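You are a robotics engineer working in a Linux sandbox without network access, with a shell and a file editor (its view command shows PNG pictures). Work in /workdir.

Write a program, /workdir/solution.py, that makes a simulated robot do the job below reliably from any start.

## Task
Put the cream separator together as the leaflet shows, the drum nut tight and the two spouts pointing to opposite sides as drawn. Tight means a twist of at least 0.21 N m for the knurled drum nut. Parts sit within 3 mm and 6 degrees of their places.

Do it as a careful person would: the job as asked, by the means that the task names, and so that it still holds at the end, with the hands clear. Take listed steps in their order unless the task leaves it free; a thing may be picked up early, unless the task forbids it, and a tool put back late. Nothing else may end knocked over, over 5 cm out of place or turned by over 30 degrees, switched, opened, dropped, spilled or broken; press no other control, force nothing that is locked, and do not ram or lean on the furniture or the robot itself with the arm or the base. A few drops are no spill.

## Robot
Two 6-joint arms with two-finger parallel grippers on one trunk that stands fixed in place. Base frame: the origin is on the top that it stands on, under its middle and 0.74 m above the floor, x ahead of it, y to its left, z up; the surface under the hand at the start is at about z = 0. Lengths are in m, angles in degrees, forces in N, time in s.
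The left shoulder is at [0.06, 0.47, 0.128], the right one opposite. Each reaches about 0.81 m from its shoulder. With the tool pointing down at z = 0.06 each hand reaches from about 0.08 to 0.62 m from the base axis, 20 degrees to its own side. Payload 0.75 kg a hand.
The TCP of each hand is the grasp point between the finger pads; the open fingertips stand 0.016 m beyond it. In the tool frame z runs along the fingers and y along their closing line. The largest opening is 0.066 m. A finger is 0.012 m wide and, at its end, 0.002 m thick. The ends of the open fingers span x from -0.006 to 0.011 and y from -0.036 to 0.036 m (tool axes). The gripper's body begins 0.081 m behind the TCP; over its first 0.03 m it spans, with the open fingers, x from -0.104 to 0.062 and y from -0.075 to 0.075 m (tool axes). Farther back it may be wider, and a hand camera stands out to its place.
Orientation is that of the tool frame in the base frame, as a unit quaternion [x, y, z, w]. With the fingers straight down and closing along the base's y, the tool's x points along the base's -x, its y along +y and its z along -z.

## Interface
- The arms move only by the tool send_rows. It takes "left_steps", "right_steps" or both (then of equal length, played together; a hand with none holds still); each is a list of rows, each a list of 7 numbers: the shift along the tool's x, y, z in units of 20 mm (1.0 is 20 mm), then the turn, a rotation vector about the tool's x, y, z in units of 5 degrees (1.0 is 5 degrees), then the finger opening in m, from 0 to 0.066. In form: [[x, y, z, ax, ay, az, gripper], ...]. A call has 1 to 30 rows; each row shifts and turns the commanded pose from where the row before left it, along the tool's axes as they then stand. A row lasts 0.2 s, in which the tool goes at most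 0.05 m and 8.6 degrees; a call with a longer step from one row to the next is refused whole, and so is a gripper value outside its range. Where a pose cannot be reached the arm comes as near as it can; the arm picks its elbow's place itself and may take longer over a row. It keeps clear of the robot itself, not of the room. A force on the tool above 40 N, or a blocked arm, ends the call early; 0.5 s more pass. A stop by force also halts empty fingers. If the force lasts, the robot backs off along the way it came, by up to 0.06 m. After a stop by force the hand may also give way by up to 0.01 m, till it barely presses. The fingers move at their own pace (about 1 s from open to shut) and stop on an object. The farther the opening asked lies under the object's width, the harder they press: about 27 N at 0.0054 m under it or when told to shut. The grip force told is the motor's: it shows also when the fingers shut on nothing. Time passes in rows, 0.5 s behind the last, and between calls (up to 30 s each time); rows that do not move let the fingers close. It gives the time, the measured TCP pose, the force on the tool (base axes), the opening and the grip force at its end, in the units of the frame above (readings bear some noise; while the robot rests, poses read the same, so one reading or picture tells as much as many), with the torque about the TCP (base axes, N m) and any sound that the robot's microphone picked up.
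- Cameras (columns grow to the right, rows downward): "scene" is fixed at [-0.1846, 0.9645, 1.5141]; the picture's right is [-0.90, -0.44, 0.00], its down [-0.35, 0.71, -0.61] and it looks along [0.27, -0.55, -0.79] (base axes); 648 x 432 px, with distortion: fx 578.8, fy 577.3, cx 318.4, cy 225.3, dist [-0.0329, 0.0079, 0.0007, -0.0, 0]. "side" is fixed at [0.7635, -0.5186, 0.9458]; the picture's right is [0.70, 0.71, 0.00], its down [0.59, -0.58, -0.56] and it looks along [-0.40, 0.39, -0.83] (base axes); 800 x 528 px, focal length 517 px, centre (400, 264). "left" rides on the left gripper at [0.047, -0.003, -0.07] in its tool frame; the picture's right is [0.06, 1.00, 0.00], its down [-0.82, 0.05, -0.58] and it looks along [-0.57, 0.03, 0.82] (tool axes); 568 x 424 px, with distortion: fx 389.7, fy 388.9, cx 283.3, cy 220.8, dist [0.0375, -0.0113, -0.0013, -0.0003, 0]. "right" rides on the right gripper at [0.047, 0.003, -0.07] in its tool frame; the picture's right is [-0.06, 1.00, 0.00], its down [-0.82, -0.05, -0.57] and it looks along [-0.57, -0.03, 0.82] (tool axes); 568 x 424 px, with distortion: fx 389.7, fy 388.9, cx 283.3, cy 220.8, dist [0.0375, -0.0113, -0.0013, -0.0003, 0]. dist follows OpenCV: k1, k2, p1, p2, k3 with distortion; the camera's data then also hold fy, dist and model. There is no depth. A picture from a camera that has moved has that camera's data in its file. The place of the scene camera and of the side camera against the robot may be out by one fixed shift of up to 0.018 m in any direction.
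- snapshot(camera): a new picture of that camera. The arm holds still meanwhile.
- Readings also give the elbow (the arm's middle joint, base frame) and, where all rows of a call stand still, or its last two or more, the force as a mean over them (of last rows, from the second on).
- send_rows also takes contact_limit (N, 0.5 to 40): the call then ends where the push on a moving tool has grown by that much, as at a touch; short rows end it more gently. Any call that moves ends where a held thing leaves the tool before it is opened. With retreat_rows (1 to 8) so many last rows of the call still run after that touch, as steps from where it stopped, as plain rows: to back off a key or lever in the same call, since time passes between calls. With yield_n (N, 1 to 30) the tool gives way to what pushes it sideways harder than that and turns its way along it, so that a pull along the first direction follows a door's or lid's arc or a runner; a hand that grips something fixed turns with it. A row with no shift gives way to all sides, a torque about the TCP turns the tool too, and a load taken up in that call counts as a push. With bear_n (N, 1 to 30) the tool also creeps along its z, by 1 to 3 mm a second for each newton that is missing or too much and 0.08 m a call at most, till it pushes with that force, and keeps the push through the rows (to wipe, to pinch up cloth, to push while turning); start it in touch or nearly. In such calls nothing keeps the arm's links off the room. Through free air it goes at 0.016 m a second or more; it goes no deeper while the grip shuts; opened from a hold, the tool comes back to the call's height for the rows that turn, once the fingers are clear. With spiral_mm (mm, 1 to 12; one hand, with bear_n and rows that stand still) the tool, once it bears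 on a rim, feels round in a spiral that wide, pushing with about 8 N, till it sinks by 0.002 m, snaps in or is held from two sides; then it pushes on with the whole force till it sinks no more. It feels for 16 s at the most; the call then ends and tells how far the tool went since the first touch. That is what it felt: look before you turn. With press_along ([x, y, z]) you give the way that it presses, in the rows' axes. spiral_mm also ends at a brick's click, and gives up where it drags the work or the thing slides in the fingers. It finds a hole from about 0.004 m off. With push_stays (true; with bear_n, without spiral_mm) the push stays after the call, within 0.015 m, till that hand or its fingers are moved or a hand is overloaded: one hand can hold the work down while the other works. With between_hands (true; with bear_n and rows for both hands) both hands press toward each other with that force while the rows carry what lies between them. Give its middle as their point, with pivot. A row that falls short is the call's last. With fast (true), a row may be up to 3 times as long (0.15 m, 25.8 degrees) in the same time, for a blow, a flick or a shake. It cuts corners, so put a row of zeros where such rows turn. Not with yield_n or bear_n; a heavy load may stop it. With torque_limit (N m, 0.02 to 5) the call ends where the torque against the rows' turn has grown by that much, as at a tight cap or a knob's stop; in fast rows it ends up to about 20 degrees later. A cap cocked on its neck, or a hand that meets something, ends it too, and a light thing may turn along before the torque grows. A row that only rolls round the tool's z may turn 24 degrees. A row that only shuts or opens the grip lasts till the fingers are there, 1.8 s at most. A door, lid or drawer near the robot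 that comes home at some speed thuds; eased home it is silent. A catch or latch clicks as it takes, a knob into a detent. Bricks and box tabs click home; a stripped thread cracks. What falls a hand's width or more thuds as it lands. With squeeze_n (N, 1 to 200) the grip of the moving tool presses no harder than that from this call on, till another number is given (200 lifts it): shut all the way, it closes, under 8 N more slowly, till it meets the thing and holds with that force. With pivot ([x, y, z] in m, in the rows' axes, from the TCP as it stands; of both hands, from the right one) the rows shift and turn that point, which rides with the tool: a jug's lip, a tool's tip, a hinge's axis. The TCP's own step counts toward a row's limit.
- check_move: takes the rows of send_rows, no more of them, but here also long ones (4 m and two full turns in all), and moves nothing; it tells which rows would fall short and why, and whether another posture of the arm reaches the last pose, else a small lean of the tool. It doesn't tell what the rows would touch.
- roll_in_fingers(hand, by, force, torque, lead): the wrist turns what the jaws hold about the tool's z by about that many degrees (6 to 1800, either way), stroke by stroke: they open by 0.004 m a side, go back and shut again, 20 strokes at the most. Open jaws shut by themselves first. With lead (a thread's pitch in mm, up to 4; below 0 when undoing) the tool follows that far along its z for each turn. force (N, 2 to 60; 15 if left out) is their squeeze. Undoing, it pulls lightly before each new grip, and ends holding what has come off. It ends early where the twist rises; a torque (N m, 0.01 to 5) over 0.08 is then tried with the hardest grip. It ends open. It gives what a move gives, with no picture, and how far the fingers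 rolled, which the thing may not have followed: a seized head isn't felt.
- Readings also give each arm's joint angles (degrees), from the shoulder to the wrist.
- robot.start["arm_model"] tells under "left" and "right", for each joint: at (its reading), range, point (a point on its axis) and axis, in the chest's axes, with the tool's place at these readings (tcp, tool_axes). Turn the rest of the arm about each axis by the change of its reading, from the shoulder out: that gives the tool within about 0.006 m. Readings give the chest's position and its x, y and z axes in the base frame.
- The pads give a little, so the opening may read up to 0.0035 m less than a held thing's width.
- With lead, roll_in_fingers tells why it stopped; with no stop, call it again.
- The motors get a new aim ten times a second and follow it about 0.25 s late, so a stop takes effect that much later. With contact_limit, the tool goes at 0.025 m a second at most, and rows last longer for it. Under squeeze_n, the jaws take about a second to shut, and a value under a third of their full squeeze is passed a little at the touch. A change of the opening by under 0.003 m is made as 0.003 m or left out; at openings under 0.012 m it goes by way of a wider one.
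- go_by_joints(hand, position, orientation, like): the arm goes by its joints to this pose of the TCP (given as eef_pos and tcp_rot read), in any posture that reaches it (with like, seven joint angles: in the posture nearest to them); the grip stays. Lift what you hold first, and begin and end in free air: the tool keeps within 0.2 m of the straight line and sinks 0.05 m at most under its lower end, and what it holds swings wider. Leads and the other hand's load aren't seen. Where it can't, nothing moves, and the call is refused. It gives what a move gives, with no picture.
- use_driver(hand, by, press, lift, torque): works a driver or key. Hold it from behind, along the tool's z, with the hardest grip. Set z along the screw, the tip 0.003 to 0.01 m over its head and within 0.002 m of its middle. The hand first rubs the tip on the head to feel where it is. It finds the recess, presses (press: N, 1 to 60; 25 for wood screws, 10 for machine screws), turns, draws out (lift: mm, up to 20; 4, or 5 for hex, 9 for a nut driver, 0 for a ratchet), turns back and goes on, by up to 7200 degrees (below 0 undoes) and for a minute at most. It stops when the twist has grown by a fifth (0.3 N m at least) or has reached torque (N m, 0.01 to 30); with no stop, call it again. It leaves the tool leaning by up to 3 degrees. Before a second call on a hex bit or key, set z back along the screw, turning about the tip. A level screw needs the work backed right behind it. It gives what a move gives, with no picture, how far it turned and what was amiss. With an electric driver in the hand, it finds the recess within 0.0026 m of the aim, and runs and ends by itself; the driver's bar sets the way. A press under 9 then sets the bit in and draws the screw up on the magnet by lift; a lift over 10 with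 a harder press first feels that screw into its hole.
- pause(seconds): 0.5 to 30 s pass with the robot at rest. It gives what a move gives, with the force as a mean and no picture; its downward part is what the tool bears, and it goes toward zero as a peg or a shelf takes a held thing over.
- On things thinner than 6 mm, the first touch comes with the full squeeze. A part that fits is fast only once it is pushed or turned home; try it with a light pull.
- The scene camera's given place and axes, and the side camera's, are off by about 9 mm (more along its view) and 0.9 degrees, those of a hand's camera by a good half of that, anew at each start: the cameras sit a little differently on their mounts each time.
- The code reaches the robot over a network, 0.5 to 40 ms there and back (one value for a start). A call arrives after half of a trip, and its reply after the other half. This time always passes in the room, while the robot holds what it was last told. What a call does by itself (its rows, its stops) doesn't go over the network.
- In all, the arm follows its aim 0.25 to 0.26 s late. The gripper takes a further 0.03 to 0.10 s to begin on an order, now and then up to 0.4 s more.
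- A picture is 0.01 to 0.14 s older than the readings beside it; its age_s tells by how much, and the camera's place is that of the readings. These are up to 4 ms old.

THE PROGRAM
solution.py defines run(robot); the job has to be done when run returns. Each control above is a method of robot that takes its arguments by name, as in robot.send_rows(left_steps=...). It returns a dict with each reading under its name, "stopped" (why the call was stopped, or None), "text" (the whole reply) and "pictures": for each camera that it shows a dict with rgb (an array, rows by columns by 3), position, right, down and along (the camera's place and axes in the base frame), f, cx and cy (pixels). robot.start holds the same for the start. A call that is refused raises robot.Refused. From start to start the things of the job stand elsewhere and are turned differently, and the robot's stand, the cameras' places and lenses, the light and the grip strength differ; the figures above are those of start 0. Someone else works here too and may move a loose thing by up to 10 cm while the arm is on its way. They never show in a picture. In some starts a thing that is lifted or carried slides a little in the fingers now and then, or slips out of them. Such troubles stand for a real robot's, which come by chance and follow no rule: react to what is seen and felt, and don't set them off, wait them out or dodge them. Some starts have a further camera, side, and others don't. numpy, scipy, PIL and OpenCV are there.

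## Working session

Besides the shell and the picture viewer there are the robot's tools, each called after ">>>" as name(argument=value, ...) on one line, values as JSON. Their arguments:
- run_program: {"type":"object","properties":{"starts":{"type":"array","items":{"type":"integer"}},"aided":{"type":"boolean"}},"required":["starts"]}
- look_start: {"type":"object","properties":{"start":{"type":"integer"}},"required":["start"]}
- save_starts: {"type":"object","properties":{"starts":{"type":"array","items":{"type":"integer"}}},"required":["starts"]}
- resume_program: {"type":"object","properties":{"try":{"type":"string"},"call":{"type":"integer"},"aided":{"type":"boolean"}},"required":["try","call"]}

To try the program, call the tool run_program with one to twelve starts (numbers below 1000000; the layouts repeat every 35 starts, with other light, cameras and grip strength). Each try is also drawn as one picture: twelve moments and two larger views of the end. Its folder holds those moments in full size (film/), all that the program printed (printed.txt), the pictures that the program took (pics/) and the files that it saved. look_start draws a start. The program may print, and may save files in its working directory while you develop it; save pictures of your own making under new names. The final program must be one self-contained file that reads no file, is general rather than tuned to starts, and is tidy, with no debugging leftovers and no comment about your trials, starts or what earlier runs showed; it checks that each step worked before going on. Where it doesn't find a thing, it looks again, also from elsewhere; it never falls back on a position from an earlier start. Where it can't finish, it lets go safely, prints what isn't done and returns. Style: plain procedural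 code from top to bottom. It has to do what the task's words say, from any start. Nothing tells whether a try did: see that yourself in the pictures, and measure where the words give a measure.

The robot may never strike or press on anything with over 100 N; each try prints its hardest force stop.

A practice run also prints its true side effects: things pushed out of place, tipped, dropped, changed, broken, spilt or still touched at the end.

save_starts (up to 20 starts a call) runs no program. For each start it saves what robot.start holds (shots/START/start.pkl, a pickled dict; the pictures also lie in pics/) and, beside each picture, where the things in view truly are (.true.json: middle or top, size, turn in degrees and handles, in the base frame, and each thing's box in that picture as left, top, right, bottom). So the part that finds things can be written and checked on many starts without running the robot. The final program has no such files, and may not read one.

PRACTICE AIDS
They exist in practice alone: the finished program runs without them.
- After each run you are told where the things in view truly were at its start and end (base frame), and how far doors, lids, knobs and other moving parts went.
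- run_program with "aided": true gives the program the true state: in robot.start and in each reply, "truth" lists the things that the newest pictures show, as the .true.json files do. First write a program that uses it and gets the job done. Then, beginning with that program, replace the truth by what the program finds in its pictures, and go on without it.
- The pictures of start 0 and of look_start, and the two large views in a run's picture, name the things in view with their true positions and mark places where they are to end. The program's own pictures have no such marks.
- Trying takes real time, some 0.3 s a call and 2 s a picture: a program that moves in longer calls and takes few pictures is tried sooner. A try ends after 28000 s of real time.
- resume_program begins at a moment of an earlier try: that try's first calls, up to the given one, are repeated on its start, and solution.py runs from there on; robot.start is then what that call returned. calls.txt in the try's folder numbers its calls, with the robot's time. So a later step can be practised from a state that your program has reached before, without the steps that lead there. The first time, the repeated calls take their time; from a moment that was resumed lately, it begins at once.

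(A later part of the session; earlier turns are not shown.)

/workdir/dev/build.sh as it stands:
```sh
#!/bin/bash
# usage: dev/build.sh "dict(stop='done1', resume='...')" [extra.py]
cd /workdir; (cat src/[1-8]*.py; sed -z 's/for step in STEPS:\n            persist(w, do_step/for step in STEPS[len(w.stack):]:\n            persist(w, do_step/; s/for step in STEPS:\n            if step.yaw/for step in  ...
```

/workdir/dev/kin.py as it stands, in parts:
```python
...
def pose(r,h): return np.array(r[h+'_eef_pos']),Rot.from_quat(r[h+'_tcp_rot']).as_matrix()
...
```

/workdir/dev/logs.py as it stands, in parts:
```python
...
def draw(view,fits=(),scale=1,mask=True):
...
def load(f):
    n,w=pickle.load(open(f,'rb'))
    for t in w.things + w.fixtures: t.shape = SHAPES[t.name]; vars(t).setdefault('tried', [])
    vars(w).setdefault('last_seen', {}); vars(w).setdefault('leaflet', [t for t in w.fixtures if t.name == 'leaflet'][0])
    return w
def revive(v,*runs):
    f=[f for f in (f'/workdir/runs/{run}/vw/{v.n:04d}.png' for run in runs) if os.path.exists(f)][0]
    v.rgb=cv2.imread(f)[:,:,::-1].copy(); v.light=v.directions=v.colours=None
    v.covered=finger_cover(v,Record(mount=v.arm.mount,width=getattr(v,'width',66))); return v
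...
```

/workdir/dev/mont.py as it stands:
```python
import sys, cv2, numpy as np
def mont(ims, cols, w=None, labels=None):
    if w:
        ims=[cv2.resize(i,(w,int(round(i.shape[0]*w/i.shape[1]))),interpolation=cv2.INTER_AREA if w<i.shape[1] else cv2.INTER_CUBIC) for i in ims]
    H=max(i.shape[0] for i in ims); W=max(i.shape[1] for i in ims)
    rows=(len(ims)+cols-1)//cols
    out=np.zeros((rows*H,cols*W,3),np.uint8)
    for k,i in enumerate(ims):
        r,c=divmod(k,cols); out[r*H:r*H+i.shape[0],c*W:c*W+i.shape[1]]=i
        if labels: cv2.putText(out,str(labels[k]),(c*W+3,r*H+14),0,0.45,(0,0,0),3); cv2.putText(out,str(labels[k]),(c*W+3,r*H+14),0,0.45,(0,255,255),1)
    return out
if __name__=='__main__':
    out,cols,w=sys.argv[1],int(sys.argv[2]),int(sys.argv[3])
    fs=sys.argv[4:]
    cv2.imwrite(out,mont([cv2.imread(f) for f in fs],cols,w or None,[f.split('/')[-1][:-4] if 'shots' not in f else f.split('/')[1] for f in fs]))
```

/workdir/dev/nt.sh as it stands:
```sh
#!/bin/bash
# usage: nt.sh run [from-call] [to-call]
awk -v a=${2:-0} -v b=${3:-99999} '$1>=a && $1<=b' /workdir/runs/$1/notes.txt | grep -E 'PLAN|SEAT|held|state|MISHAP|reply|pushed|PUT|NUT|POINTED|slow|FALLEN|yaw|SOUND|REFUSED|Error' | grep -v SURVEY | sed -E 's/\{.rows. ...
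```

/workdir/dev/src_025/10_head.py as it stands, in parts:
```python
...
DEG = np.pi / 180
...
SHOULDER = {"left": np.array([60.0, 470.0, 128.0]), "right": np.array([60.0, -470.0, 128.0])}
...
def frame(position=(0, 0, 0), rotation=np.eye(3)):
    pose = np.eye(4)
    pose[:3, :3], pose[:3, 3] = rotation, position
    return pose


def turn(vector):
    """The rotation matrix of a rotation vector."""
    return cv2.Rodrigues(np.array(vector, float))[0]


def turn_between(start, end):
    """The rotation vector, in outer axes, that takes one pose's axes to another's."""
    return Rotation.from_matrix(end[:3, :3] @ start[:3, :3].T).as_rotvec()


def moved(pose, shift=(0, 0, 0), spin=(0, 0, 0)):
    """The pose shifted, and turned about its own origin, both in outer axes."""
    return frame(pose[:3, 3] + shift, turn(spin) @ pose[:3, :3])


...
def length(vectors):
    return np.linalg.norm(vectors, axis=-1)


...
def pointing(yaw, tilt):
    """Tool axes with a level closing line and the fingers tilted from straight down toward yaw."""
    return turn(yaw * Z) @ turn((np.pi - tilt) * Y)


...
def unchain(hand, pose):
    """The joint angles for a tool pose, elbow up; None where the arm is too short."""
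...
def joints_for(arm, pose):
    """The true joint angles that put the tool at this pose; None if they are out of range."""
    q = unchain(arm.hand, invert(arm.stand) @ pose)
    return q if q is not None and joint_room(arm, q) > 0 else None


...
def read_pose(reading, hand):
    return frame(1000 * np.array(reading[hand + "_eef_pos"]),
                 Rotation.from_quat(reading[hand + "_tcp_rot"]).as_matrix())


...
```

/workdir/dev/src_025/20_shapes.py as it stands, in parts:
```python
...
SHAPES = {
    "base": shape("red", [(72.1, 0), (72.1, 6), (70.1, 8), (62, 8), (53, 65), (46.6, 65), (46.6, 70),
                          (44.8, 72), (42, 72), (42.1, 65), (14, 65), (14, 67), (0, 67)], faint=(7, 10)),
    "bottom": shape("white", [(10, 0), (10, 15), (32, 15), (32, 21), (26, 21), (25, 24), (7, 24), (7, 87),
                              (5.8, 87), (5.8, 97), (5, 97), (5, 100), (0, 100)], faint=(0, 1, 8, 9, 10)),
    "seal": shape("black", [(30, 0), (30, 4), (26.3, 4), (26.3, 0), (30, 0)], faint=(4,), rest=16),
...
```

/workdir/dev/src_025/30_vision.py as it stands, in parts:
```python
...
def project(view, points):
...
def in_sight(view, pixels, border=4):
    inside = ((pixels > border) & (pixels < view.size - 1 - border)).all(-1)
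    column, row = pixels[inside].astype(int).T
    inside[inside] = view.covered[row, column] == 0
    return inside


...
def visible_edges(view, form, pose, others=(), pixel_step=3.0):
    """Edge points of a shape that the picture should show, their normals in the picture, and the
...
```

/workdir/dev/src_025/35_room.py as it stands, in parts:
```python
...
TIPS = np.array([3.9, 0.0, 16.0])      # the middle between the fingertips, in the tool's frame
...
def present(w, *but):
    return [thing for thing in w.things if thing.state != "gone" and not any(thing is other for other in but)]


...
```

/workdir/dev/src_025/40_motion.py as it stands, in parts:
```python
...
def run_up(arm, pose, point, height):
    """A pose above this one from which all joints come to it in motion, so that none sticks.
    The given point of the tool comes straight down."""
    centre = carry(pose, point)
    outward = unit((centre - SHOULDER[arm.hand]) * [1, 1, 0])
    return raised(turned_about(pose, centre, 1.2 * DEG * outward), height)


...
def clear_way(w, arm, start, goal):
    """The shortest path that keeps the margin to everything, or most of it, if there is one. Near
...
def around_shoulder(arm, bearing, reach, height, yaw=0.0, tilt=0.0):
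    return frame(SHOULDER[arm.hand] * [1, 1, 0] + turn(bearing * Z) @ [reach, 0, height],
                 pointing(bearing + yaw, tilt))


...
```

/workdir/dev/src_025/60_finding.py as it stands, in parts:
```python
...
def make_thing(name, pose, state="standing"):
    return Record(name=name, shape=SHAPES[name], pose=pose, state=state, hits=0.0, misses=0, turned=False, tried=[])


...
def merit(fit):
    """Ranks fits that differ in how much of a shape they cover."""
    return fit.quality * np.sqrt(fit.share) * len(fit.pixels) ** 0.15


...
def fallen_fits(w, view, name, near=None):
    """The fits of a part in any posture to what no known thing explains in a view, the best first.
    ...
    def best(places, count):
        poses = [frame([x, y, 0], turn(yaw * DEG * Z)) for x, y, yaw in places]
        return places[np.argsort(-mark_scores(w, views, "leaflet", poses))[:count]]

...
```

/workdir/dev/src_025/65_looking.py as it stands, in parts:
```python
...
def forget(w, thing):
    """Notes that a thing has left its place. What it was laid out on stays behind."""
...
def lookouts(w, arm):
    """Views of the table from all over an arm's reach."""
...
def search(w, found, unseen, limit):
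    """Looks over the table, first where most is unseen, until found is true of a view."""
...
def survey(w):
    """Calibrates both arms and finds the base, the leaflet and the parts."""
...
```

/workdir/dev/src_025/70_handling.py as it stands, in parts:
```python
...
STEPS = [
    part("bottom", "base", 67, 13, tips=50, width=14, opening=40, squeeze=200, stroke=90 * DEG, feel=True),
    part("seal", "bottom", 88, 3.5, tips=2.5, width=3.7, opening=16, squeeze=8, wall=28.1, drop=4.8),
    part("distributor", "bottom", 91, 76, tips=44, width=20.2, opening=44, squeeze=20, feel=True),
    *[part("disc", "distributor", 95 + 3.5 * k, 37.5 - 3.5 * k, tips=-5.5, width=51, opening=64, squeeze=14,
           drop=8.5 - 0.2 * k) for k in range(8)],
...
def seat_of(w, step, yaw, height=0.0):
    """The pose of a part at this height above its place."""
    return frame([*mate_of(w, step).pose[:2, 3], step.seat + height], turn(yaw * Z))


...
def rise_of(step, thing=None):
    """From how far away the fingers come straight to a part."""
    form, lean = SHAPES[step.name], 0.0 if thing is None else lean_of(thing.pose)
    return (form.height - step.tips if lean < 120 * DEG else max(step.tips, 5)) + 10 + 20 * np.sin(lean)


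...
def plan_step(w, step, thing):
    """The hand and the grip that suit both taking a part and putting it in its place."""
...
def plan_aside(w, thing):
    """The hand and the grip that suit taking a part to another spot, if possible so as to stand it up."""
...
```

View /workdir/dev/v/a.png

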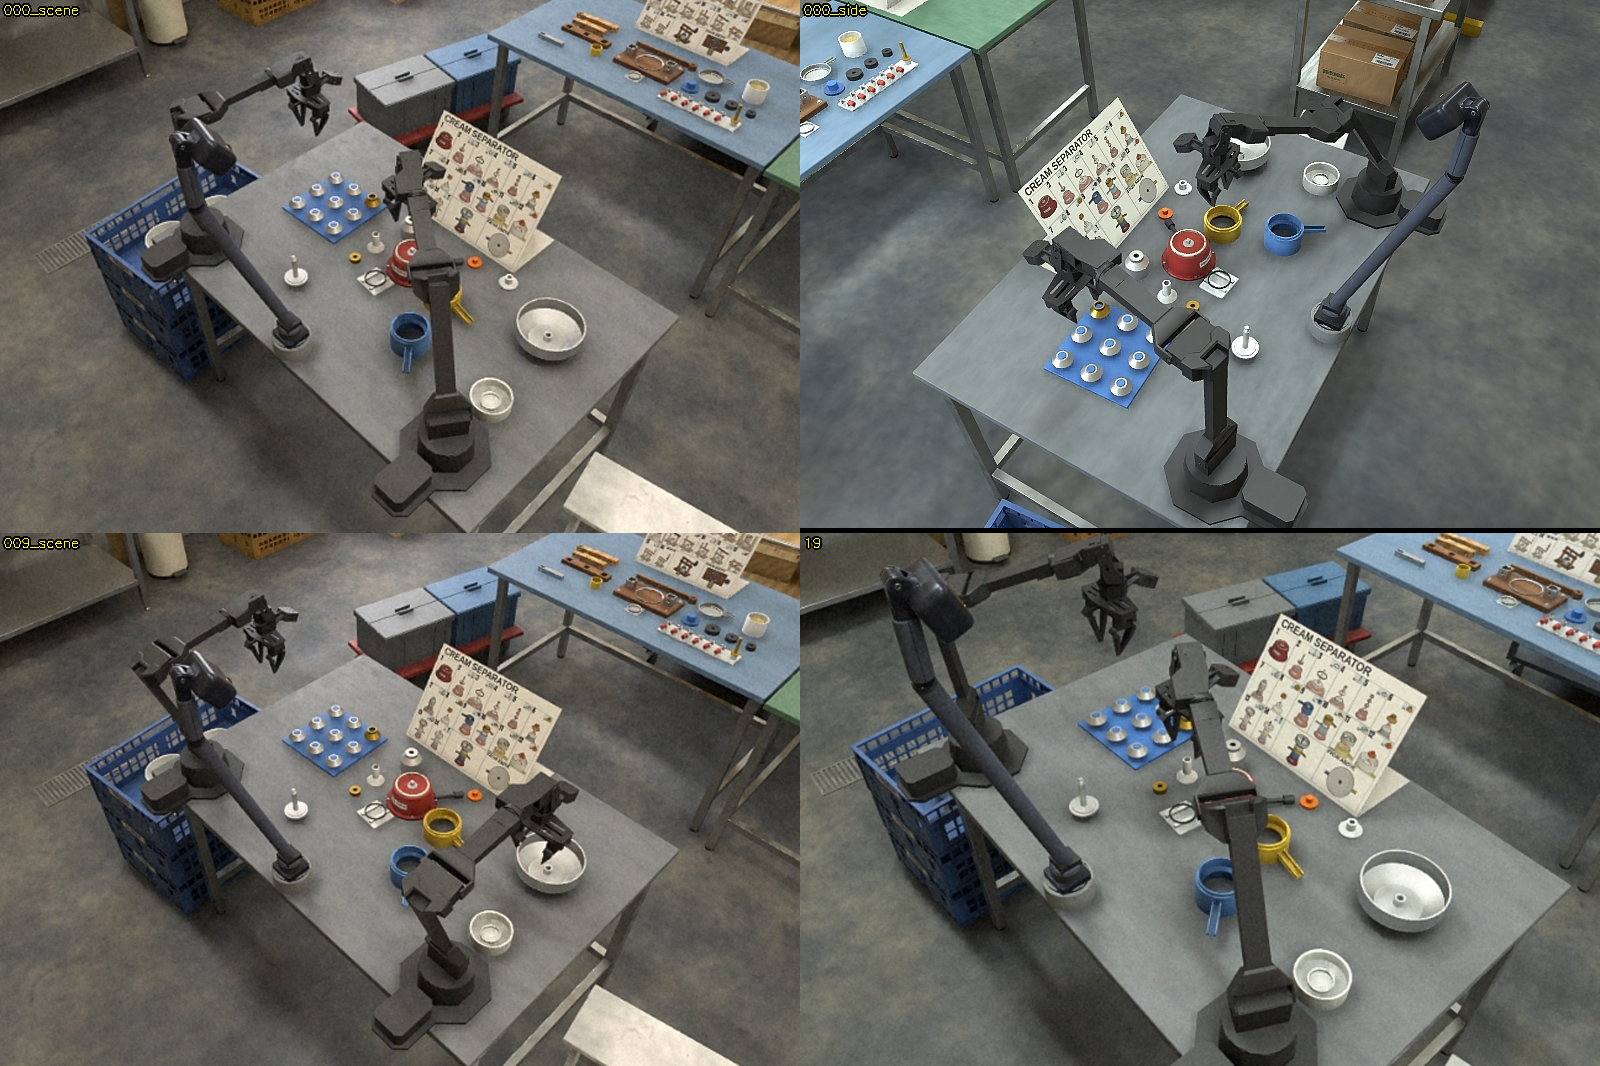

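```bash
cd /workdir; grep -H -E "PLAN tap loose|FALLEN tap" runs/0[12]*/notes.txt | cut -c1-200 | head -30; tail -5 runs/020_start19/notes.txt | cut -c1-200; tail -3 runs/024_start54/notes.txt | cut -c1-200; for r in runs/025_*; do echo $r $(grep -c MISHAP $r/notes.txt) $(tail -1 $r/notes.txt | cut -c1-100); done
```

```text
runs/022_start33/notes.txt:660 1218 PLAN tap loose [ 390. -210.    0.] lean 0 ('right', '', 'tilt', 35, 'place', 56, 'cost', 3.1) cpu 0.03
runs/023_start45/notes.txt:177 410   FALLEN tap [ 524.38 -271.57    5.79] lean [ 6.05 56.81] axis [0.11 0.99 0.08] low -0.71
runs/023_start45/notes.txt:177 410 PLAN tap loose [ 524. -272.    6.] lean 86 None cpu 0.07
runs/023_start45/notes.txt:177 410 PLAN tap loose [ 524. -272.    6.] lean 86 ('right', 'ASIDE', 'tilt', -63, 'place', 0, 'cost', 10.0) cpu 0.01
runs/023_start49/notes.txt:97 208   FALLEN tap [ 564.42 -178.8     2.48] lean [23.95 51.72] axis [0.42 0.9  0.1 ] low -3.0
runs/023_start49/notes.txt:97 208 PLAN tap loose [ 564. -179.    2.] lean 84 None cpu 0.0
runs/023_start49/notes.txt:97 208 PLAN tap loose [ 564. -179.    2.] lean 84 ('right', 'ASIDE', 'tilt', 91, 'place', 0, 'cost', 68.8) cpu 0.01
runs/023_start49/notes.txt:116 248 PLAN tap loose [180.  90.   0.] lean 0 ('right', '', 'tilt', 35, 'place', 49, 'cost', 2.5) cpu 0.04
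runs/023_start63/notes.txt:60 117   FALLEN tap [ 523.41 -103.42    6.19] lean [-28.37  49.55] axis [-0.5   0.86  0.08] low 0.25
runs/023_start63/notes.txt:60 117 PLAN tap loose [ 523. -103.    6.] lean 85 None cpu 0.15
runs/023_start63/notes.txt:60 117 PLAN tap loose [ 523. -103.    6.] lean 85 None cpu 1.62
runs/023_start63/notes.txt:60 117 PLAN tap loose [ 523. -103.    6.] lean 85 None cpu 0.15
runs/023_start63/notes.txt:60 117 PLAN tap loose [ 523. -103.    6.] lean 85 None cpu 0.14
runs/023_start63/notes.txt:60 117 PLAN tap loose [ 523. -103.    6.] lean 85 None cpu 0.15
runs/023_start63/notes.txt:60 117 PLAN tap loose [ 523. -103.    6.] lean 85 None cpu 1.55
runs/024_start58/notes.txt:524 969   FALLEN tap [ 287.45 -147.98    6.85] lean [21.4 53. ] axis [0.37 0.93 0.07] low -0.0
runs/024_start58/notes.txt:524 969 PLAN tap loose [ 287. -148.    7.] lean 86 None cpu 0.04
runs/024_start58/notes.txt:524 969 PLAN tap loose [ 287. -148.    7.] lean 86 ('right', 'ASIDE', 'tilt', -112, 'place', 0, 'cost', 34.1) cpu 1.19
runs/024_start58/notes.txt:529 999 PLAN tap loose [ 288. -147.    5.] lean 84 None cpu 0.05
runs/024_start58/notes.txt:529 999 PLAN tap loose [ 288. -147.    5.] lean 84 ('right', 'ASIDE', 'tilt', 98, 'place', 0, 'cost', 36.6) cpu 1.31
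runs/024_start58/notes.txt:547 1046   FALLEN tap [306.15  85.64   6.02] lean [55.86 11.81] axis [0.98 0.21 0.08] low -0.01
runs/024_start58/notes.txt:547 1046 PLAN tap loose [306.  86.   6.] lean 85 ('left', '', 'tilt', 49, 'place', -57, 'cost', 15.6) cpu 0.01
runs/024_start62/notes.txt:573 1107   FALLEN tap [ 538.09 -121.63    5.45] lean [-56.66  -6.18] axis [-0.99 -0.11  0.1 ] low -0.02
runs/024_start62/notes.txt:573 1107 PLAN tap loose [ 538. -122.    5.] lean 84 None cpu 0.31
runs/024_start62/notes.txt:573 1107 PLAN tap loose [ 538. -122.    5.] lean 84 ('right', 'ASIDE', 'tilt', -112, 'place', 0, 'cost', 51.1) cpu 0.98
201 360   view 201 left play [ 0.01  0.02  0.01 -0.   -0.03  0.01] base:0.98[ 0.1 -0.  -0.3] holder:0.90 cream spout:0.95 distributor:0.95 bottom:0.60[-0.3  0.4  0.3] hood:0.97[ 0.1 -0.1 -0.3] missed 
203 364   view 203 left play [ 0.   -0.02  0.   -0.01  0.05  0.02] top disc:0.99 disc:0.92 disc:0.98 disc:0.90 disc:0.95 disc:0.97 missed []
206 369   view 206 right play [ 0.01  0.01  0.01 -0.   -0.03 -0.01] base:0.95[ 0.1 -0.1 -0.3] cream spout:0.93 float:0.95 skim spout:0.93 bottom:0.60[ 0.3 -0.8 -0.3] missed []
206 369 MISHAP the nut is not found
206 369 CHECKPOINT end cpu 41 22:42:51 MB 312
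415 1355   settle 2 first [0.34 2.78 0.81] end [-0.68  0.07 -0.39] [ 0.04  0.28 -0.06]
416 1357   fingers (0, 14) width 49.9 force 12.0
416 1357 CHECKPOINT end cpu 648 11:30:06 MB 321
runs/025_start72 20 483 1334 CHECKPOINT end cpu 573 13:59:29 MB 318
runs/025_start73 5 697 1295 CHECKPOINT end cpu 145 14:48:01 MB 282
runs/025_start74 0 652 1204 CHECKPOINT end cpu 101 15:05:57 MB 240
runs/025_start75 1 665 1217 CHECKPOINT end cpu 105 15:02:19 MB 273
runs/025_start76 1 652 1186 CHECKPOINT end cpu 109 15:37:45 MB 252
runs/025_start77 1 639 1151 CHECKPOINT end cpu 103 14:38:11 MB 263
runs/025_start78 0 659 1194 CHECKPOINT end cpu 99 14:51:49 MB 251
runs/025_start79 0 649 1196 CHECKPOINT end cpu 98 14:53:19 MB 249
runs/025_start80 15 598 1117 CHECKPOINT end cpu 220 14:55:25 MB 313
runs/025_start81 1 657 1167 CHECKPOINT end cpu 108 14:54:39 MB 254
runs/025_start82 3 659 1183 CHECKPOINT end cpu 98 14:48:34 MB 270
runs/025_start83 6 819 1552 CHECKPOINT end cpu 216 15:41:50 MB 315
```

```bash
cd /workdir; cat > /tmp/lay.py <<'E'
import glob,re,os
done={}
for d in sorted(glob.glob('/workdir/runs/0[12]*')):
    st=int(d.split('start')[1]); f=d+'/notes.txt'
    if not os.path.exists(f): continue
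    t=open(f).read(); names=re.findall(r'SEAT (tap|hood) 0',t)
    n=re.findall(r'CHECKPOINT done(\d+)',t)
    done.setdefault(st%35,[]).append(f"{os.path.basename(d)[:3]}:{st}:{n[-1] if n else 0}{'T' if 'tap' in names else ''}")
for k in sorted(done): print(k,*done[k])
E
python /tmp/lay.py
```

```text
0 012:0:1 013:0:0 014:0:1 015:0:0 016:0:0 017:0:1 018:0:5
1 022:36:0 023:71:0
2 022:37:18 025:72:4
3 019:3:11 022:38:5 025:73:20T
4 019:4:11 022:39:20T 025:74:20T
5 019:5:0 022:40:20T 025:75:20T
6 019:6:0 025:76:20T
7 019:7:11 025:77:20T
8 019:8:5 023:43:0 025:78:20T
9 019:9:5 023:44:0 025:79:20T
10 019:10:5 023:45:0 025:80:16
11 020:11:3 023:46:0 025:81:20T
12 020:12:0 023:47:0 025:82:20T
13 016:13:1 017:13:1 023:48:0 025:83:20T
14 020:14:1 023:49:0
15 020:15:3 023:50:0
16 017:16:3 023:51:0
17 020:17:3 021:17:0 023:52:0
18 024:53:19T
19 020:19:3 024:54:4
20 020:20:6T 024:55:19T
21 020:21:6T 024:56:19T
22 020:22:5 024:57:19T
23 020:23:0 024:58:19T
24 020:24:3 024:59:12
25 024:60:19T
26 020:26:4 024:61:10
27 022:27:13 024:62:18
28 022:28:1 023:63:0
29 022:29:20T 024:64:19T
30 017:30:1 024:65:19T
31 022:31:14
32 022:32:15
33 022:33:20T
34 022:34:18
```

```bash
cd /workdir; cat > dev/t29.py <<'E'
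import sys; sys.path.insert(0,'/workdir/dev')
from logs import *
run='024_start54'
w=load(glob.glob(f'/workdir/runs/{run}/ck/*survey.pkl')[0]); form=SHAPES['tap']; best=None
for view in w.views:
    try: revive(view,run)
    except Exception: continue
    p=project(view,np.array([[500,-80,5.]]))
    if not in_sight(view,p,30)[0] or length(view.pose[:3,3]-[500,-80,5])>450: continue
    t=time.time(); F=fallen_fits(w,view,'tap')
    print(view.n,[(f.pose[:3,3].round(),f.pose[:3,2],round(merit(f),2)) for f in F[:2]],round(time.time()-t,1))
    if F and (best is None or merit(F[0])>merit(best)): best=F[0]; bv=view
pickle.dump(best.pose,open('/tmp/tap19.pkl','wb'))
cv2.imwrite('/workdir/dev/v/a.png',draw(bv,[(best.pixels,'')],2))
E
python dev/t29.py; W=200 dev/nt.sh 024_start62 560 | head -40
```

```text
9 [] 4.5
11 [] 5.3
13 [] 5.6
16 [(array([461., -64.,  15.]), array([ 0.86, -0.51, -0.05]), np.float64(1.93)), (array([461., -64.,  15.]), array([ 0.86, -0.51, -0.05]), np.float64(1.93))] 5.3
20 [(array([ 580., -136.,    7.]), array([-0.85,  0.53,  0.06]), np.float64(1.05)), (array([ 580., -136.,    7.]), array([-0.85,  0.53,  0.06]), np.float64(1.04))] 6.2
563 1068 FALLEN? tap 563 0
565 1074 FALLEN? tap 565 0
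567 1081 FALLEN? tap 567 0
569 1087 FALLEN? tap 569 0
571 1094 FALLEN? tap 571 4 [538. -122. 5.] [-0.9 -0.1 0.1] q0.72
573 1107 FALLEN? tap 573 0
573 1107 FALLEN tap [538.0 -121.6 5.4] lean [-56.6 -6.1] axis [-0.9 -0.1 0.1] low -0.02
573 1107 PLAN tap loose [538. -122. 5.] lean 84 None
573 1107 PLAN tap loose [538. -122. 5.] lean 84 ('right', 'ASIDE', 'tilt', -112, 'place', 0, 'cost', 51.1)
573 1107 slow way 21 1.89
```

View /workdir/dev/v/a.png

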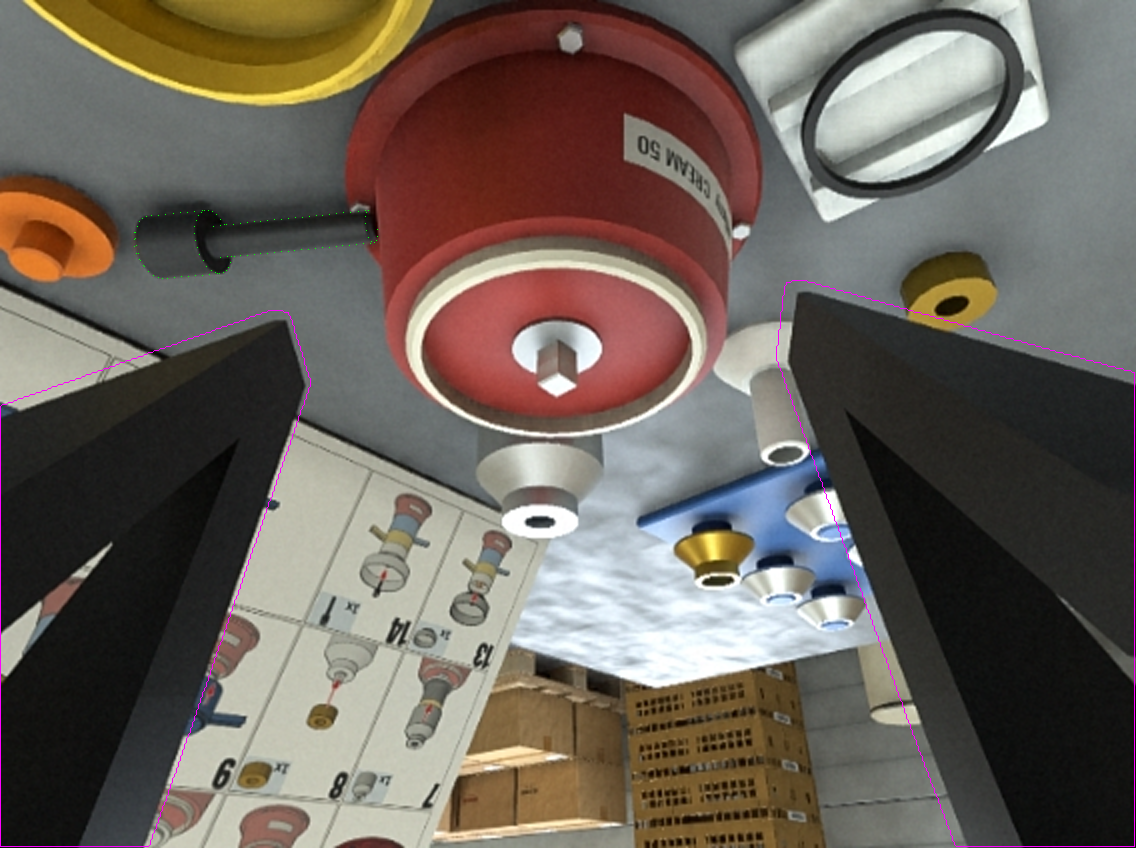

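```bash
cd /workdir; cat > dev/t30.py <<'E'
import sys; sys.path.insert(0,'/workdir/dev')
from logs import *
run='024_start54'
def built(w,n):
    for step in STEPS[len(w.stack):n]:
        t=[t for t in present(w) if t.name==step.name and t.state=='standing'][0]; forget(w,t)
        t=make_thing(step.name,seat_of(w,step,step.yaw or 0),'seated'); w.things.append(t); w.stack.append(t)
for n in (0,19):
    w=load(glob.glob(f'/workdir/runs/{run}/ck/*survey.pkl')[0]); built(w,n)
    tap=make_thing('tap',pickle.load(open('/tmp/tap19.pkl','rb')),'loose'); w.things.append(tap)
    for f in (lambda:n and plan_step(w,STEPS[-1],tap),lambda:plan_aside(w,tap)):
        t=time.time(); p=f()
        print(n,p and (p.arm.hand,round(p.tilt/DEG),round(p.cost,1),(tap.pose@p.grip)[:3,2],(tap.pose@p.grip)[:3,0]),round(time.time()-t,1))
    if p:
        arm=p.arm; pose=tap.pose@p.grip; start=moved(run_up(arm,pose,TIPS,0),Z*rise_of(p.step,tap)); arm.opening=p.step.opening
        way=clear_way(w,arm,joints_for(arm,around_shoulder(arm,0,260,260)),joints_for(arm,start)); print('way',way and len(way))
        # can it be seen?
        sh=[]
        for a in w.arms.values():
            for v in lookouts(w,a):
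                s=visible_edges(v,tap.shape,tap.pose,present(w,tap))[2]; far=length(v.pose[:3,3]-tap.pose[:3,3])
                if s>.7: sh.append(round(far))
        print(len(sh),sorted(sh)[:10])
E
python dev/t30.py
```

```text
0 0 0.0
0 ('right', 84, np.float64(28.9), array([-0.05,  0.21, -0.98]), array([-0.86,  0.49,  0.15])) 0.5
way 16
33 [319, 322, 325, 347, 348, 354, 356, 362, 363, 376]
19 None 0.2
19 ('right', 84, np.float64(28.9), array([-0.05,  0.21, -0.98]), array([-0.86,  0.49,  0.15])) 0.4
way 16
27 [348, 356, 362, 363, 382, 384, 421, 433, 437, 440]
```

```bash
cd /workdir; cat > dev/p1.py <<'E'
def run(robot):
    import pickle
    out=[]; hand='left'; cur=read_pose(robot.start,hand)
    def check(poses):
        rows=[]; a=cur
        for p in poses:
            rows.append(np.r_[(p[:3,3]-a[:3,3])@a[:3,:3]/20, turn_between(a,p)@a[:3,:3]/(5*DEG),0.066].round(6).tolist()); a=p
        try: r=robot.check_move(left_steps=rows); return r['text']
        except robot.Refused as e: return 'REFUSED '+str(e)
    k=0
    for bearing in (0,-60):
      for height in (20,60,110,180):
        for tilt in (-20,0,14,28,45):
          for yaw in (0,35,70,105,140) if bearing==0 else (0,-70):
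            poses=[frame(SHOULDER[hand]*[1,1,0]+turn(bearing*DEG*Z)@[reach,0,height],pointing((bearing+yaw)*DEG,tilt*DEG)) for reach in np.arange(320,80,-8)]
            t=check(poses); out.append((bearing,height,tilt,yaw,poses,t))
            if k in (5,12): print(t[:900])
            k+=1
    pickle.dump(out,open('probe.pkl','wb'))
E
cat src/10_head.py dev/p1.py > solution.py
```

```text
(no output)
```

>>> run_program(starts=[72])

```text
start 72: the program ran to its end; ended at 1 s after 140 calls; force stops 0; side effects: none; picture: runs/026_start72/film.png
truly, at the start (base frame, m): drum bottom middle [0.506, 0.004, 0.05], turned -6.0 degrees; drum seal middle [0.222, 0.03, 0.018], turned -93.0 degrees; milk distributor middle [0.183, 0.17, 0.027], turned -50.0 degrees; cone disc middle [0.237, 0.429, 0.028], turned -83.0 degrees; cone disc middle [0.247, 0.35, 0.028], turned -83.0 degrees; cone disc middle [0.256, 0.271, 0.028], turned -83.0 degrees; cone disc middle [0.316, 0.439, 0.028], turned -83.0 degrees; cone disc middle [0.326, 0.36, 0.028], turned -83.0 degrees; cone disc middle [0.335, 0.28, 0.028], turned -83.0 degrees; cone disc middle [0.396, 0.448, 0.028], turned -83.0 degrees; cone disc middle [0.405, 0.369, 0.028], turned -83.0 degrees; brass top disc middle [0.415, 0.29, 0.032], turned -83.0 degrees; drum hood middle [0.603, 0.313, 0.031], turned -59.0 degrees; skim milk spout middle [0.188, -0.125, 0.034], turned 8.0 degrees; cream spout middle [0.405, -0.167, 0.027], turned -113.0 degrees; float chamber middle [0.186, -0.279, 0.019], turned -159.0 degrees
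truly, at the end (base frame, m): drum bottom middle [0.506, 0.004, 0.05], turned -6.0 degrees; drum seal middle [0.222, 0.03, 0.018], turned -93.0 degrees; milk distributor middle [0.183, 0.17, 0.027], turned -50.0 degrees; cone disc middle [0.237, 0.429, 0.028], turned -83.0 degrees; cone disc middle [0.247, 0.35, 0.028], turned -83.0 degrees; cone disc middle [0.256, 0.271, 0.028], turned -83.0 degrees; cone disc middle [0.316, 0.439, 0.028], turned -83.0 degrees; cone disc middle [0.326, 0.36, 0.028], turned -83.0 degrees; cone disc middle [0.335, 0.28, 0.028], turned -83.0 degrees; cone disc middle [0.396, 0.448, 0.028], turned -83.0 degrees; cone disc middle [0.405, 0.369, 0.028], turned -83.0 degrees; brass top disc middle [0.415, 0.29, 0.032], turned -83.0 degrees; drum hood middle [0.603, 0.313, 0.031], turned -59.0 degrees; skim milk spout middle [0.188, -0.125, 0.034], turned 8.0 degrees; cream spout middle [0.405, -0.167, 0.027], turned -113.0 degrees; float chamber middle [0.186, -0.279, 0.019], turned -159.0 degrees
left hand would fall short: row 25, 26, 27, 28, 29, 30 (row 25: the arm would meet the robot's body; short by 0.008 m and 0.0 degrees; no clear posture reaches the last pose from here)
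left hand would fall short: row 20, 21, 22, 23, 24, 25, 26, 27, 28, 29, 30 (row 20: the arm would meet the robot's body; short by 0.008 m and 0.0 degrees; no clear posture reaches the last pose from here)
```

```bash
cd /workdir; dev/build.sh "dict(limit=15500)"; cat > dev/t31.py <<'E'
import sys,re; sys.path.insert(0,'/workdir/dev')
from logs import *
out=pickle.load(open('/workdir/runs/026_start72/probe.pkl','rb')); S=SHOULDER['left']*[1,1,0]; D=[]
for bearing,height,tilt,yaw,poses,t in out:
    m=re.search(r'\(row (\d+): ([^;]*)',t)
    if not m: print(bearing,height,tilt,yaw,t[:100]); continue
    k=int(m.group(1))-1; p=poses[k]; q=unchain('left',p)
    print(bearing,height,tilt,yaw,'reach',round(length((p[:3,3]-S)[:2])),m.group(2)[:40],None if q is None else (q/DEG).round().tolist(), 'wrist',(p[:3,3]-199.7*p[:3,2]-S).round().tolist())
E
python dev/t31.py | cut -c1-150
```

```text
0 20 -20 0 reach 112 the arm would meet the robot's body [0.0, -15.0, 153.0, 0.0, 61.0, 0.0] wrist [180.0, 0.0, 208.0]
0 20 -20 35 reach 144 the arm would meet the robot's body [11.0, -10.0, 149.0, -9.0, 60.0, -18.0] wrist [200.0, 39.0, 208.0]
0 20 -20 70 reach 160 the arm would meet the robot's body [19.0, -12.0, 151.0, -19.0, 55.0, -38.0] wrist [183.0, 64.0, 208.0]
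0 20 -20 105 reach 184 the arm would meet the robot's body [22.0, -15.0, 154.0, -28.0, 47.0, -63.0] wrist [166.0, 66.0, 208.0]
0 20 -20 140 reach 200 the arm would meet the robot's body [17.0, -20.0, 158.0, -30.0, 35.0, -99.0] wrist [148.0, 44.0, 208.0]
0 20 0 0 reach 128 the arm would meet the robot's body [0.0, -30.0, 161.0, 0.0, 49.0, 0.0] wrist [128.0, 0.0, 220.0]
0 20 0 35 reach 160 the arm would meet the robot's body [0.0, -22.0, 156.0, 0.0, 46.0, -35.0] wrist [160.0, 0.0, 220.0]
0 20 0 70 reach 160 the arm would meet the robot's body [0.0, -22.0, 156.0, 0.0, 46.0, -70.0] wrist [160.0, 0.0, 220.0]
0 20 0 105 reach 168 the arm would meet the robot's body [0.0, -20.0, 155.0, 0.0, 45.0, -105.0] wrist [168.0, 0.0, 220.0]
0 20 0 140 reach 160 the arm would meet the robot's body [0.0, -22.0, 156.0, 0.0, 46.0, -140.0] wrist [160.0, 0.0, 220.0]
0 20 14 0 reach 176 the arm would meet the robot's body [0.0, -28.0, 162.0, 0.0, 32.0, 0.0] wrist [128.0, 0.0, 214.0]
0 20 14 35 reach 168 the arm would meet the robot's body [-12.0, -27.0, 161.0, 17.0, 38.0, -60.0] wrist [128.0, -28.0, 214.0]
0 20 14 70 reach 168 the arm would meet the robot's body [-17.0, -21.0, 157.0, 20.0, 45.0, -101.0] wrist [151.0, -45.0, 214.0]
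0 20 14 105 reach 160 the arm would meet the robot's body [-15.0, -16.0, 153.0, 16.0, 51.0, -131.0] wrist [173.0, -47.0, 214.0]
0 20 14 140 reach 144 the arm would meet the robot's body [-10.0, -15.0, 152.0, 9.0, 55.0, -155.0] wrist [181.0, -31.0, 214.0]
0 20 28 0 reach 192 the arm would meet the robot's body [0.0, -32.0, 169.0, 0.0, 15.0, 0.0] wrist [98.0, 0.0, 196.0]
0 20 28 35 reach 184 the arm would meet the robot's body [-27.0, -25.0, 165.0, 46.0, 35.0, -99.0] wrist [107.0, -54.0, 196.0]
0 20 28 70 reach 184 the arm would meet the robot's body [-30.0, -13.0, 155.0, 37.0, 50.0, -128.0] wrist [152.0, -88.0, 196.0]
0 20 28 105 reach 160 the arm would meet the robot's body [-26.0, -7.0, 149.0, 24.0, 60.0, -148.0] wrist [184.0, -91.0, 196.0]
0 20 28 140 reach 136 the arm would meet the robot's body [-16.0, -5.0, 147.0, 12.0, 65.0, -164.0] wrist [208.0, -60.0, 196.0]
0 20 45 0 reach 320 the arm can't take that pose from this p [0.0, -3.0, 156.0, 180.0, 19.0, 180.0] wrist [179.0, 0.0, 161.0]
0 20 45 35 reach 208 the arm would meet the robot's body [-41.0, -12.0, 167.0, 78.0, 45.0, -145.0] wrist [92.0, -81.0, 161.0]
0 20 45 70 reach 192 the arm would meet the robot's body [-43.0, -0.0, 153.0, 49.0, 60.0, -151.0] wrist [144.0, -133.0, 161.0]
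0 20 45 105 reach 152 the arm would meet the robot's body [-36.0, 5.0, 146.0, 28.0, 70.0, -161.0] wrist [189.0, -136.0, 161.0]
0 20 45 140 reach 128 the arm would meet the robot's body [-21.0, 7.0, 142.0, 14.0, 75.0, -170.0] wrist [236.0, -91.0, 161.0]
0 60 -20 0 reach 120 the arm would meet the robot's body [0.0, -21.0, 148.0, 0.0, 73.0, 0.0] wrist [188.0, 0.0, 248.0]
0 60 -20 35 reach 136 the arm would meet the robot's body [12.0, -19.0, 147.0, -8.0, 71.0, -19.0] wrist [192.0, 39.0, 248.0]
0 60 -20 70 reach 152 the arm would meet the robot's body [20.0, -21.0, 148.0, -17.0, 67.0, -41.0] wrist [175.0, 64.0, 248.0]
0 60 -20 105 reach 160 the arm would meet the robot's body [25.0, -28.0, 153.0, -23.0, 60.0, -68.0] wrist [142.0, 66.0, 248.0]
0 60 -20 140 reach 152 the arm would meet the robot's body [24.0, -41.0, 160.0, -22.0, 54.0, -104.0] wrist [100.0, 44.0, 248.0]
0 60 0 0 reach 120 the arm would meet the robot's body [0.0, -40.0, 157.0, 0.0, 63.0, 0.0] wrist [120.0, 0.0, 260.0]
0 60 0 35 reach 144 the arm would meet the robot's body [0.0, -33.0, 154.0, 0.0, 60.0, -35.0] wrist [144.0, 0.0, 260.0]
0 60 0 70 reach 152 the arm would meet the robot's body [0.0, -31.0, 153.0, 0.0, 59.0, -70.0] wrist [152.0, 0.0, 260.0]
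0 60 0 105 reach 152 the arm would meet the robot's body [0.0, -31.0, 153.0, 0.0, 59.0, -105.0] wrist [152.0, 0.0, 260.0]
0 60 0 140 reach 144 the arm would meet the robot's body [0.0, -33.0, 154.0, 0.0, 60.0, -140.0] wrist [144.0, 0.0, 260.0]
0 60 14 0 reach 128 the arm would meet the robot's body [0.0, -53.0, 163.0, 0.0, 56.0, 0.0] wrist [80.0, 0.0, 254.0]
0 60 14 35 reach 152 the arm would meet the robot's body [-14.0, -40.0, 159.0, 13.0, 53.0, -56.0] wrist [112.0, -28.0, 254.0]
0 60 14 70 reach 152 the arm would meet the robot's body [-19.0, -33.0, 155.0, 16.0, 59.0, -97.0] wrist [135.0, -45.0, 254.0]
0 60 14 105 reach 144 the arm would meet the robot's body [-17.0, -27.0, 152.0, 13.0, 64.0, -128.0] wrist [157.0, -47.0, 254.0]
0 60 14 140 reach 136 the arm would meet the robot's body [-10.0, -25.0, 150.0, 7.0, 67.0, -154.0] wrist [173.0, -31.0, 254.0]
0 60 28 0 reach 144 the arm would meet the robot's body [0.0, -62.0, 169.0, 0.0, 46.0, 0.0] wrist [50.0, 0.0, 236.0]
0 60 28 35 reach 168 the arm would meet the robot's body [-31.0, -40.0, 162.0, 34.0, 51.0, -85.0] wrist [91.0, -54.0, 236.0]
0 60 28 70 reach 160 the arm would meet the robot's body [-35.0, -26.0, 155.0, 31.0, 63.0, -122.0] wrist [128.0, -88.0, 236.0]
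0 60 28 105 reach 144 the arm would meet the robot's body [-28.0, -18.0, 149.0, 21.0, 71.0, -144.0] wrist [168.0, -91.0, 236.0]
0 60 28 140 reach 136 the arm would meet the robot's body [-16.0, -13.0, 144.0, 11.0, 75.0, -162.0] wrist [208.0, -60.0, 236.0]
0 60 45 0 reach 208 the arm would meet the robot's body [0.0, -46.0, 173.0, 0.0, 9.0, 0.0] wrist [67.0, 0.0, 201.0]
0 60 45 35 reach 184 the arm would meet the robot's body [-50.0, -31.0, 167.0, 58.0, 57.0, -124.0] wrist [68.0, -81.0, 201.0]
0 60 45 70 reach 176 the arm would meet the robot's body [-46.0, -12.0, 153.0, 43.0, 69.0, -143.0] wrist [128.0, -133.0, 201.0]
0 60 45 105 reach 144 the arm would meet the robot's body [-37.0, -5.0, 145.0, 26.0, 79.0, -156.0] wrist [181.0, -136.0, 201.0]
0 60 45 140 reach 136 the arm would meet the robot's body [-20.0, 1.0, 138.0, 14.0, 85.0, -167.0] wrist [244.0, -91.0, 201.0]
0 110 -20 0 every row is in reach
0 110 -20 35 reach 88 the arm would meet the robot's body [15.0, -37.0, 148.0, -7.0, 88.0, -18.0] wrist [144.0, 39.0, 298.0]
0 110 -20 70 reach 96 the arm would meet the robot's body [28.0, -40.0, 149.0, -13.0, 86.0, -39.0] wrist [119.0, 64.0, 298.0]
0 110 -20 105 reach 96 the arm would meet the robot's body [40.0, -49.0, 153.0, -18.0, 85.0, -62.0] wrist [78.0, 66.0, 298.0]
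0 110 -20 140 reach 104 the arm would meet the robot's body [40.0, -60.0, 156.0, -20.0, 81.0, -97.0] wrist [52.0, 44.0, 298.0]
0 110 0 0 every row is in reach
0 110 0 35 every row is in reach
0 110 0 70 reach 88 the arm would meet the robot's body [0.0, -54.0, 152.0, 0.0, 82.0, -70.0] wrist [88.0, 0.0, 310.0]
0 110 0 105 reach 96 the arm would meet the robot's body [0.0, -52.0, 152.0, 0.0, 80.0, -105.0] wrist [96.0, 0.0, 310.0]
0 110 0 140 every row is in reach
0 110 14 0 every row is in reach
0 110 14 35 reach 96 the arm would meet the robot's body [-26.0, -62.0, 155.0, 12.0, 80.0, -63.0] wrist [56.0, -28.0, 304.0]
0 110 14 70 reach 96 the arm would meet the robot's body [-30.0, -53.0, 153.0, 14.0, 83.0, -102.0] wrist [79.0, -45.0, 304.0]
0 110 14 105 reach 96 the arm would meet the robot's body [-23.0, -45.0, 150.0, 11.0, 84.0, -130.0] wrist [109.0, -47.0, 304.0]
0 110 14 140 every row is in reach
0 110 28 0 reach 88 the arm would meet the robot's body [180.0, -82.0, 161.0, -0.0, 129.0, 180.0] wrist [-6.0, 0.0, 286.0]
0 110 28 35 reach 128 the arm would meet the robot's body [-46.0, -58.0, 158.0, 28.0, 77.0, -87.0] wrist [51.0, -54.0, 286.0]
0 110 28 70 reach 112 the arm would meet the robot's body [-48.0, -44.0, 153.0, 25.0, 85.0, -123.0] wrist [80.0, -88.0, 286.0]
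0 110 28 105 reach 96 the arm would meet the robot's body [-37.0, -35.0, 149.0, 17.0, 89.0, -146.0] wrist [120.0, -91.0, 286.0]
0 110 28 140 every row is in reach
0 110 45 0 reach 136 the arm would meet the robot's body [180.0, -84.0, 168.0, -0.0, 142.0, 180.0] wrist [-5.0, 0.0, 251.0]
0 110 45 35 reach 152 the arm would meet the robot's body [-66.0, -49.0, 162.0, 45.0, 81.0, -114.0] wrist [36.0, -81.0, 251.0]
0 110 45 70 reach 120 the arm would meet the robot's body [-62.0, -30.0, 154.0, 32.0, 90.0, -142.0] wrist [72.0, -133.0, 251.0]
0 110 45 105 reach 96 the arm would meet the robot's body [-46.0, -21.0, 147.0, 20.0, 94.0, -157.0] wrist [133.0, -136.0, 251.0]
0 110 45 140 every row is in reach
0 180 -20 0 every row is in reach
0 180 -20 35 every row is in reach
0 180 -20 70 every row is in reach
0 180 -20 105 every row is in reach
0 180 -20 140 every row is in reach
0 180 0 0 every row is in reach
0 180 0 35 every row is in reach
0 180 0 70 every row is in reach
0 180 0 105 every row is in reach
0 180 0 140 every row is in reach
0 180 14 0 every row is in reach
0 180 14 35 every row is in reach
0 180 14 70 every row is in reach
0 180 14 105 every row is in reach
0 180 14 140 every row is in reach
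0 180 28 0 every row is in reach
0 180 28 35 reach 88 the arm would meet the robot's body [-78.0, -64.0, 146.0, 27.0, 108.0, -107.0] wrist [11.0, -54.0, 356.0]
0 180 28 70 every row is in reach
0 180 28 105 every row is in reach
0 180 28 140 every row is in reach
0 180 45 0 reach 112 the arm would meet the robot's body [180.0, -72.0, 154.0, -0.0, 144.0, 180.0] wrist [-29.0, 0.0, 321.0]
0 180 45 35 reach 112 the arm would meet the robot's body [-93.0, -57.0, 151.0, 37.0, 112.0, -121.0] wrist [-4.0, -81.0, 321.0]
0 180 45 70 reach 88 the arm would meet the robot's body [-73.0, -41.0, 145.0, 27.0, 112.0, -141.0] wrist [40.0, -133.0, 321.0]
0 180 45 105 every row is in reach
0 180 45 140 every row is in reach
-60 20 -20 0 reach 112 the arm would meet the robot's body [-60.0, -15.0, 153.0, 0.0, 61.0, 0.0] wrist [90.0, -156.0, 208.0]
-60 20 -20 -70 reach 160 the arm would meet the robot's body [-79.0, -12.0, 151.0, 19.0, 55.0, 38.0] wrist [36.0, -191.0, 208.0]
-60 20 0 0 reach 128 the arm would meet the robot's body [-60.0, -30.0, 161.0, 0.0, 49.0, -0.0] wrist [64.0, -111.0, 220.0]
-60 20 0 -70 reach 168 the arm would meet the robot's body [-60.0, -20.0, 155.0, -0.0, 45.0, 70.0] wrist [84.0, -145.0, 220.0]
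-60 20 14 0 reach 176 the arm would meet the robot's body [-60.0, -28.0, 162.0, 0.0, 32.0, 0.0] wrist [64.0, -111.0, 214.0]
-60 20 14 -70 reach 176 the arm would meet the robot's body [-44.0, -19.0, 155.0, -20.0, 44.0, 101.0] wrist [119.0, -115.0, 214.0]
-60 20 28 0 reach 200 the arm would meet the robot's body [-60.0, -29.0, 167.0, -0.0, 14.0, 0.0] wrist [53.0, -92.0, 196.0]
-60 20 28 -70 reach 192 the arm would meet the robot's body [-31.0, -11.0, 154.0, -38.0, 49.0, 127.0] wrist [156.0, -94.0, 196.0]
-60 20 45 0 reach 208 the arm would meet the robot's body [-60.0, -26.0, 177.0, -180.0, 16.0, 180.0] wrist [33.0, -58.0, 161.0]
-60 20 45 -70 reach 192 the arm would meet the robot's body [-17.0, -0.0, 153.0, -49.0, 60.0, 151.0] wrist [187.0, -58.0, 161.0]
-60 60 -20 0 reach 120 the arm would meet the robot's body [-60.0, -21.0, 148.0, 0.0, 73.0, 0.0] wrist [94.0, -163.0, 248.0]
-60 60 -20 -70 reach 144 the arm would meet the robot's body [-81.0, -23.0, 150.0, 16.0, 67.0, 41.0] wrist [28.0, -177.0, 248.0]
-60 60 0 0 reach 120 the arm would meet the robot's body [-60.0, -40.0, 157.0, 0.0, 63.0, -0.0] wrist [60.0, -104.0, 260.0]
-60 60 0 -70 reach 152 the arm would meet the robot's body [-60.0, -31.0, 153.0, -0.0, 59.0, 70.0] wrist [76.0, -132.0, 260.0]
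-60 60 14 0 reach 128 the arm would meet the robot's body [-60.0, -53.0, 163.0, -0.0, 56.0, 0.0] wrist [40.0, -69.0, 254.0]
-60 60 14 -70 reach 160 the arm would meet the robot's body [-42.0, -31.0, 154.0, -17.0, 58.0, 97.0] wrist [111.0, -102.0, 254.0]
-60 60 28 0 reach 144 the arm would meet the robot's body [-60.0, -62.0, 169.0, 0.0, 46.0, -0.0] wrist [25.0, -44.0, 236.0]
-60 60 28 -70 reach 168 the arm would meet the robot's body [-27.0, -25.0, 154.0, -31.0, 62.0, 121.0] wrist [144.0, -74.0, 236.0]
-60 60 45 0 reach 208 the arm would meet the robot's body [-60.0, -46.0, 173.0, -0.0, 9.0, 0.0] wrist [33.0, -58.0, 201.0]
-60 60 45 -70 reach 176 the arm would meet the robot's body [-14.0, -12.0, 153.0, -43.0, 69.0, 143.0] wrist [179.0, -44.0, 201.0]
-60 110 -20 0 every row is in reach
-60 110 -20 -70 reach 96 the arm would meet the robot's body [-88.0, -40.0, 149.0, 13.0, 86.0, 39.0] wrist [4.0, -135.0, 298.0]
-60 110 0 0 every row is in reach
-60 110 0 -70 reach 96 the arm would meet the robot's body [-60.0, -52.0, 152.0, -0.0, 80.0, 70.0] wrist [48.0, -83.0, 310.0]
-60 110 14 0 every row is in reach
-60 110 14 -70 reach 96 the arm would meet the robot's body [-30.0, -53.0, 153.0, -14.0, 83.0, 102.0] wrist [79.0, -46.0, 304.0]
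-60 110 28 0 reach 88 the arm would meet the robot's body [120.0, -82.0, 161.0, -0.0, 129.0, 180.0] wrist [-3.0, 5.0, 286.0]
-60 110 28 -70 reach 96 the arm would meet the robot's body [-6.0, -47.0, 154.0, -23.0, 89.0, 128.0] wrist [108.0, -11.0, 286.0]
-60 110 45 0 reach 128 the arm would meet the robot's body [120.0, -81.0, 168.0, -0.0, 138.0, 180.0] wrist [-7.0, 11.0, 251.0]
-60 110 45 -70 reach 112 the arm would meet the robot's body [4.0, -31.0, 154.0, -30.0, 91.0, 143.0] wrist [147.0, 11.0, 251.0]
-60 180 -20 0 every row is in reach
-60 180 -20 -70 every row is in reach
-60 180 0 0 every row is in reach
-60 180 0 -70 every row is in reach
-60 180 14 0 every row is in reach
-60 180 14 -70 every row is in reach
-60 180 28 0 every row is in reach
-60 180 28 -70 every row is in reach
-60 180 45 0 reach 112 the arm would meet the robot's body [120.0, -72.0, 154.0, -0.0, 144.0, 180.0] wrist [-15.0, 25.0, 321.0]
-60 180 45 -70 reach 88 the arm would meet the robot's body [13.0, -41.0, 145.0, -27.0, 112.0, 141.0] wrist [135.0, 32.0, 321.0]
```

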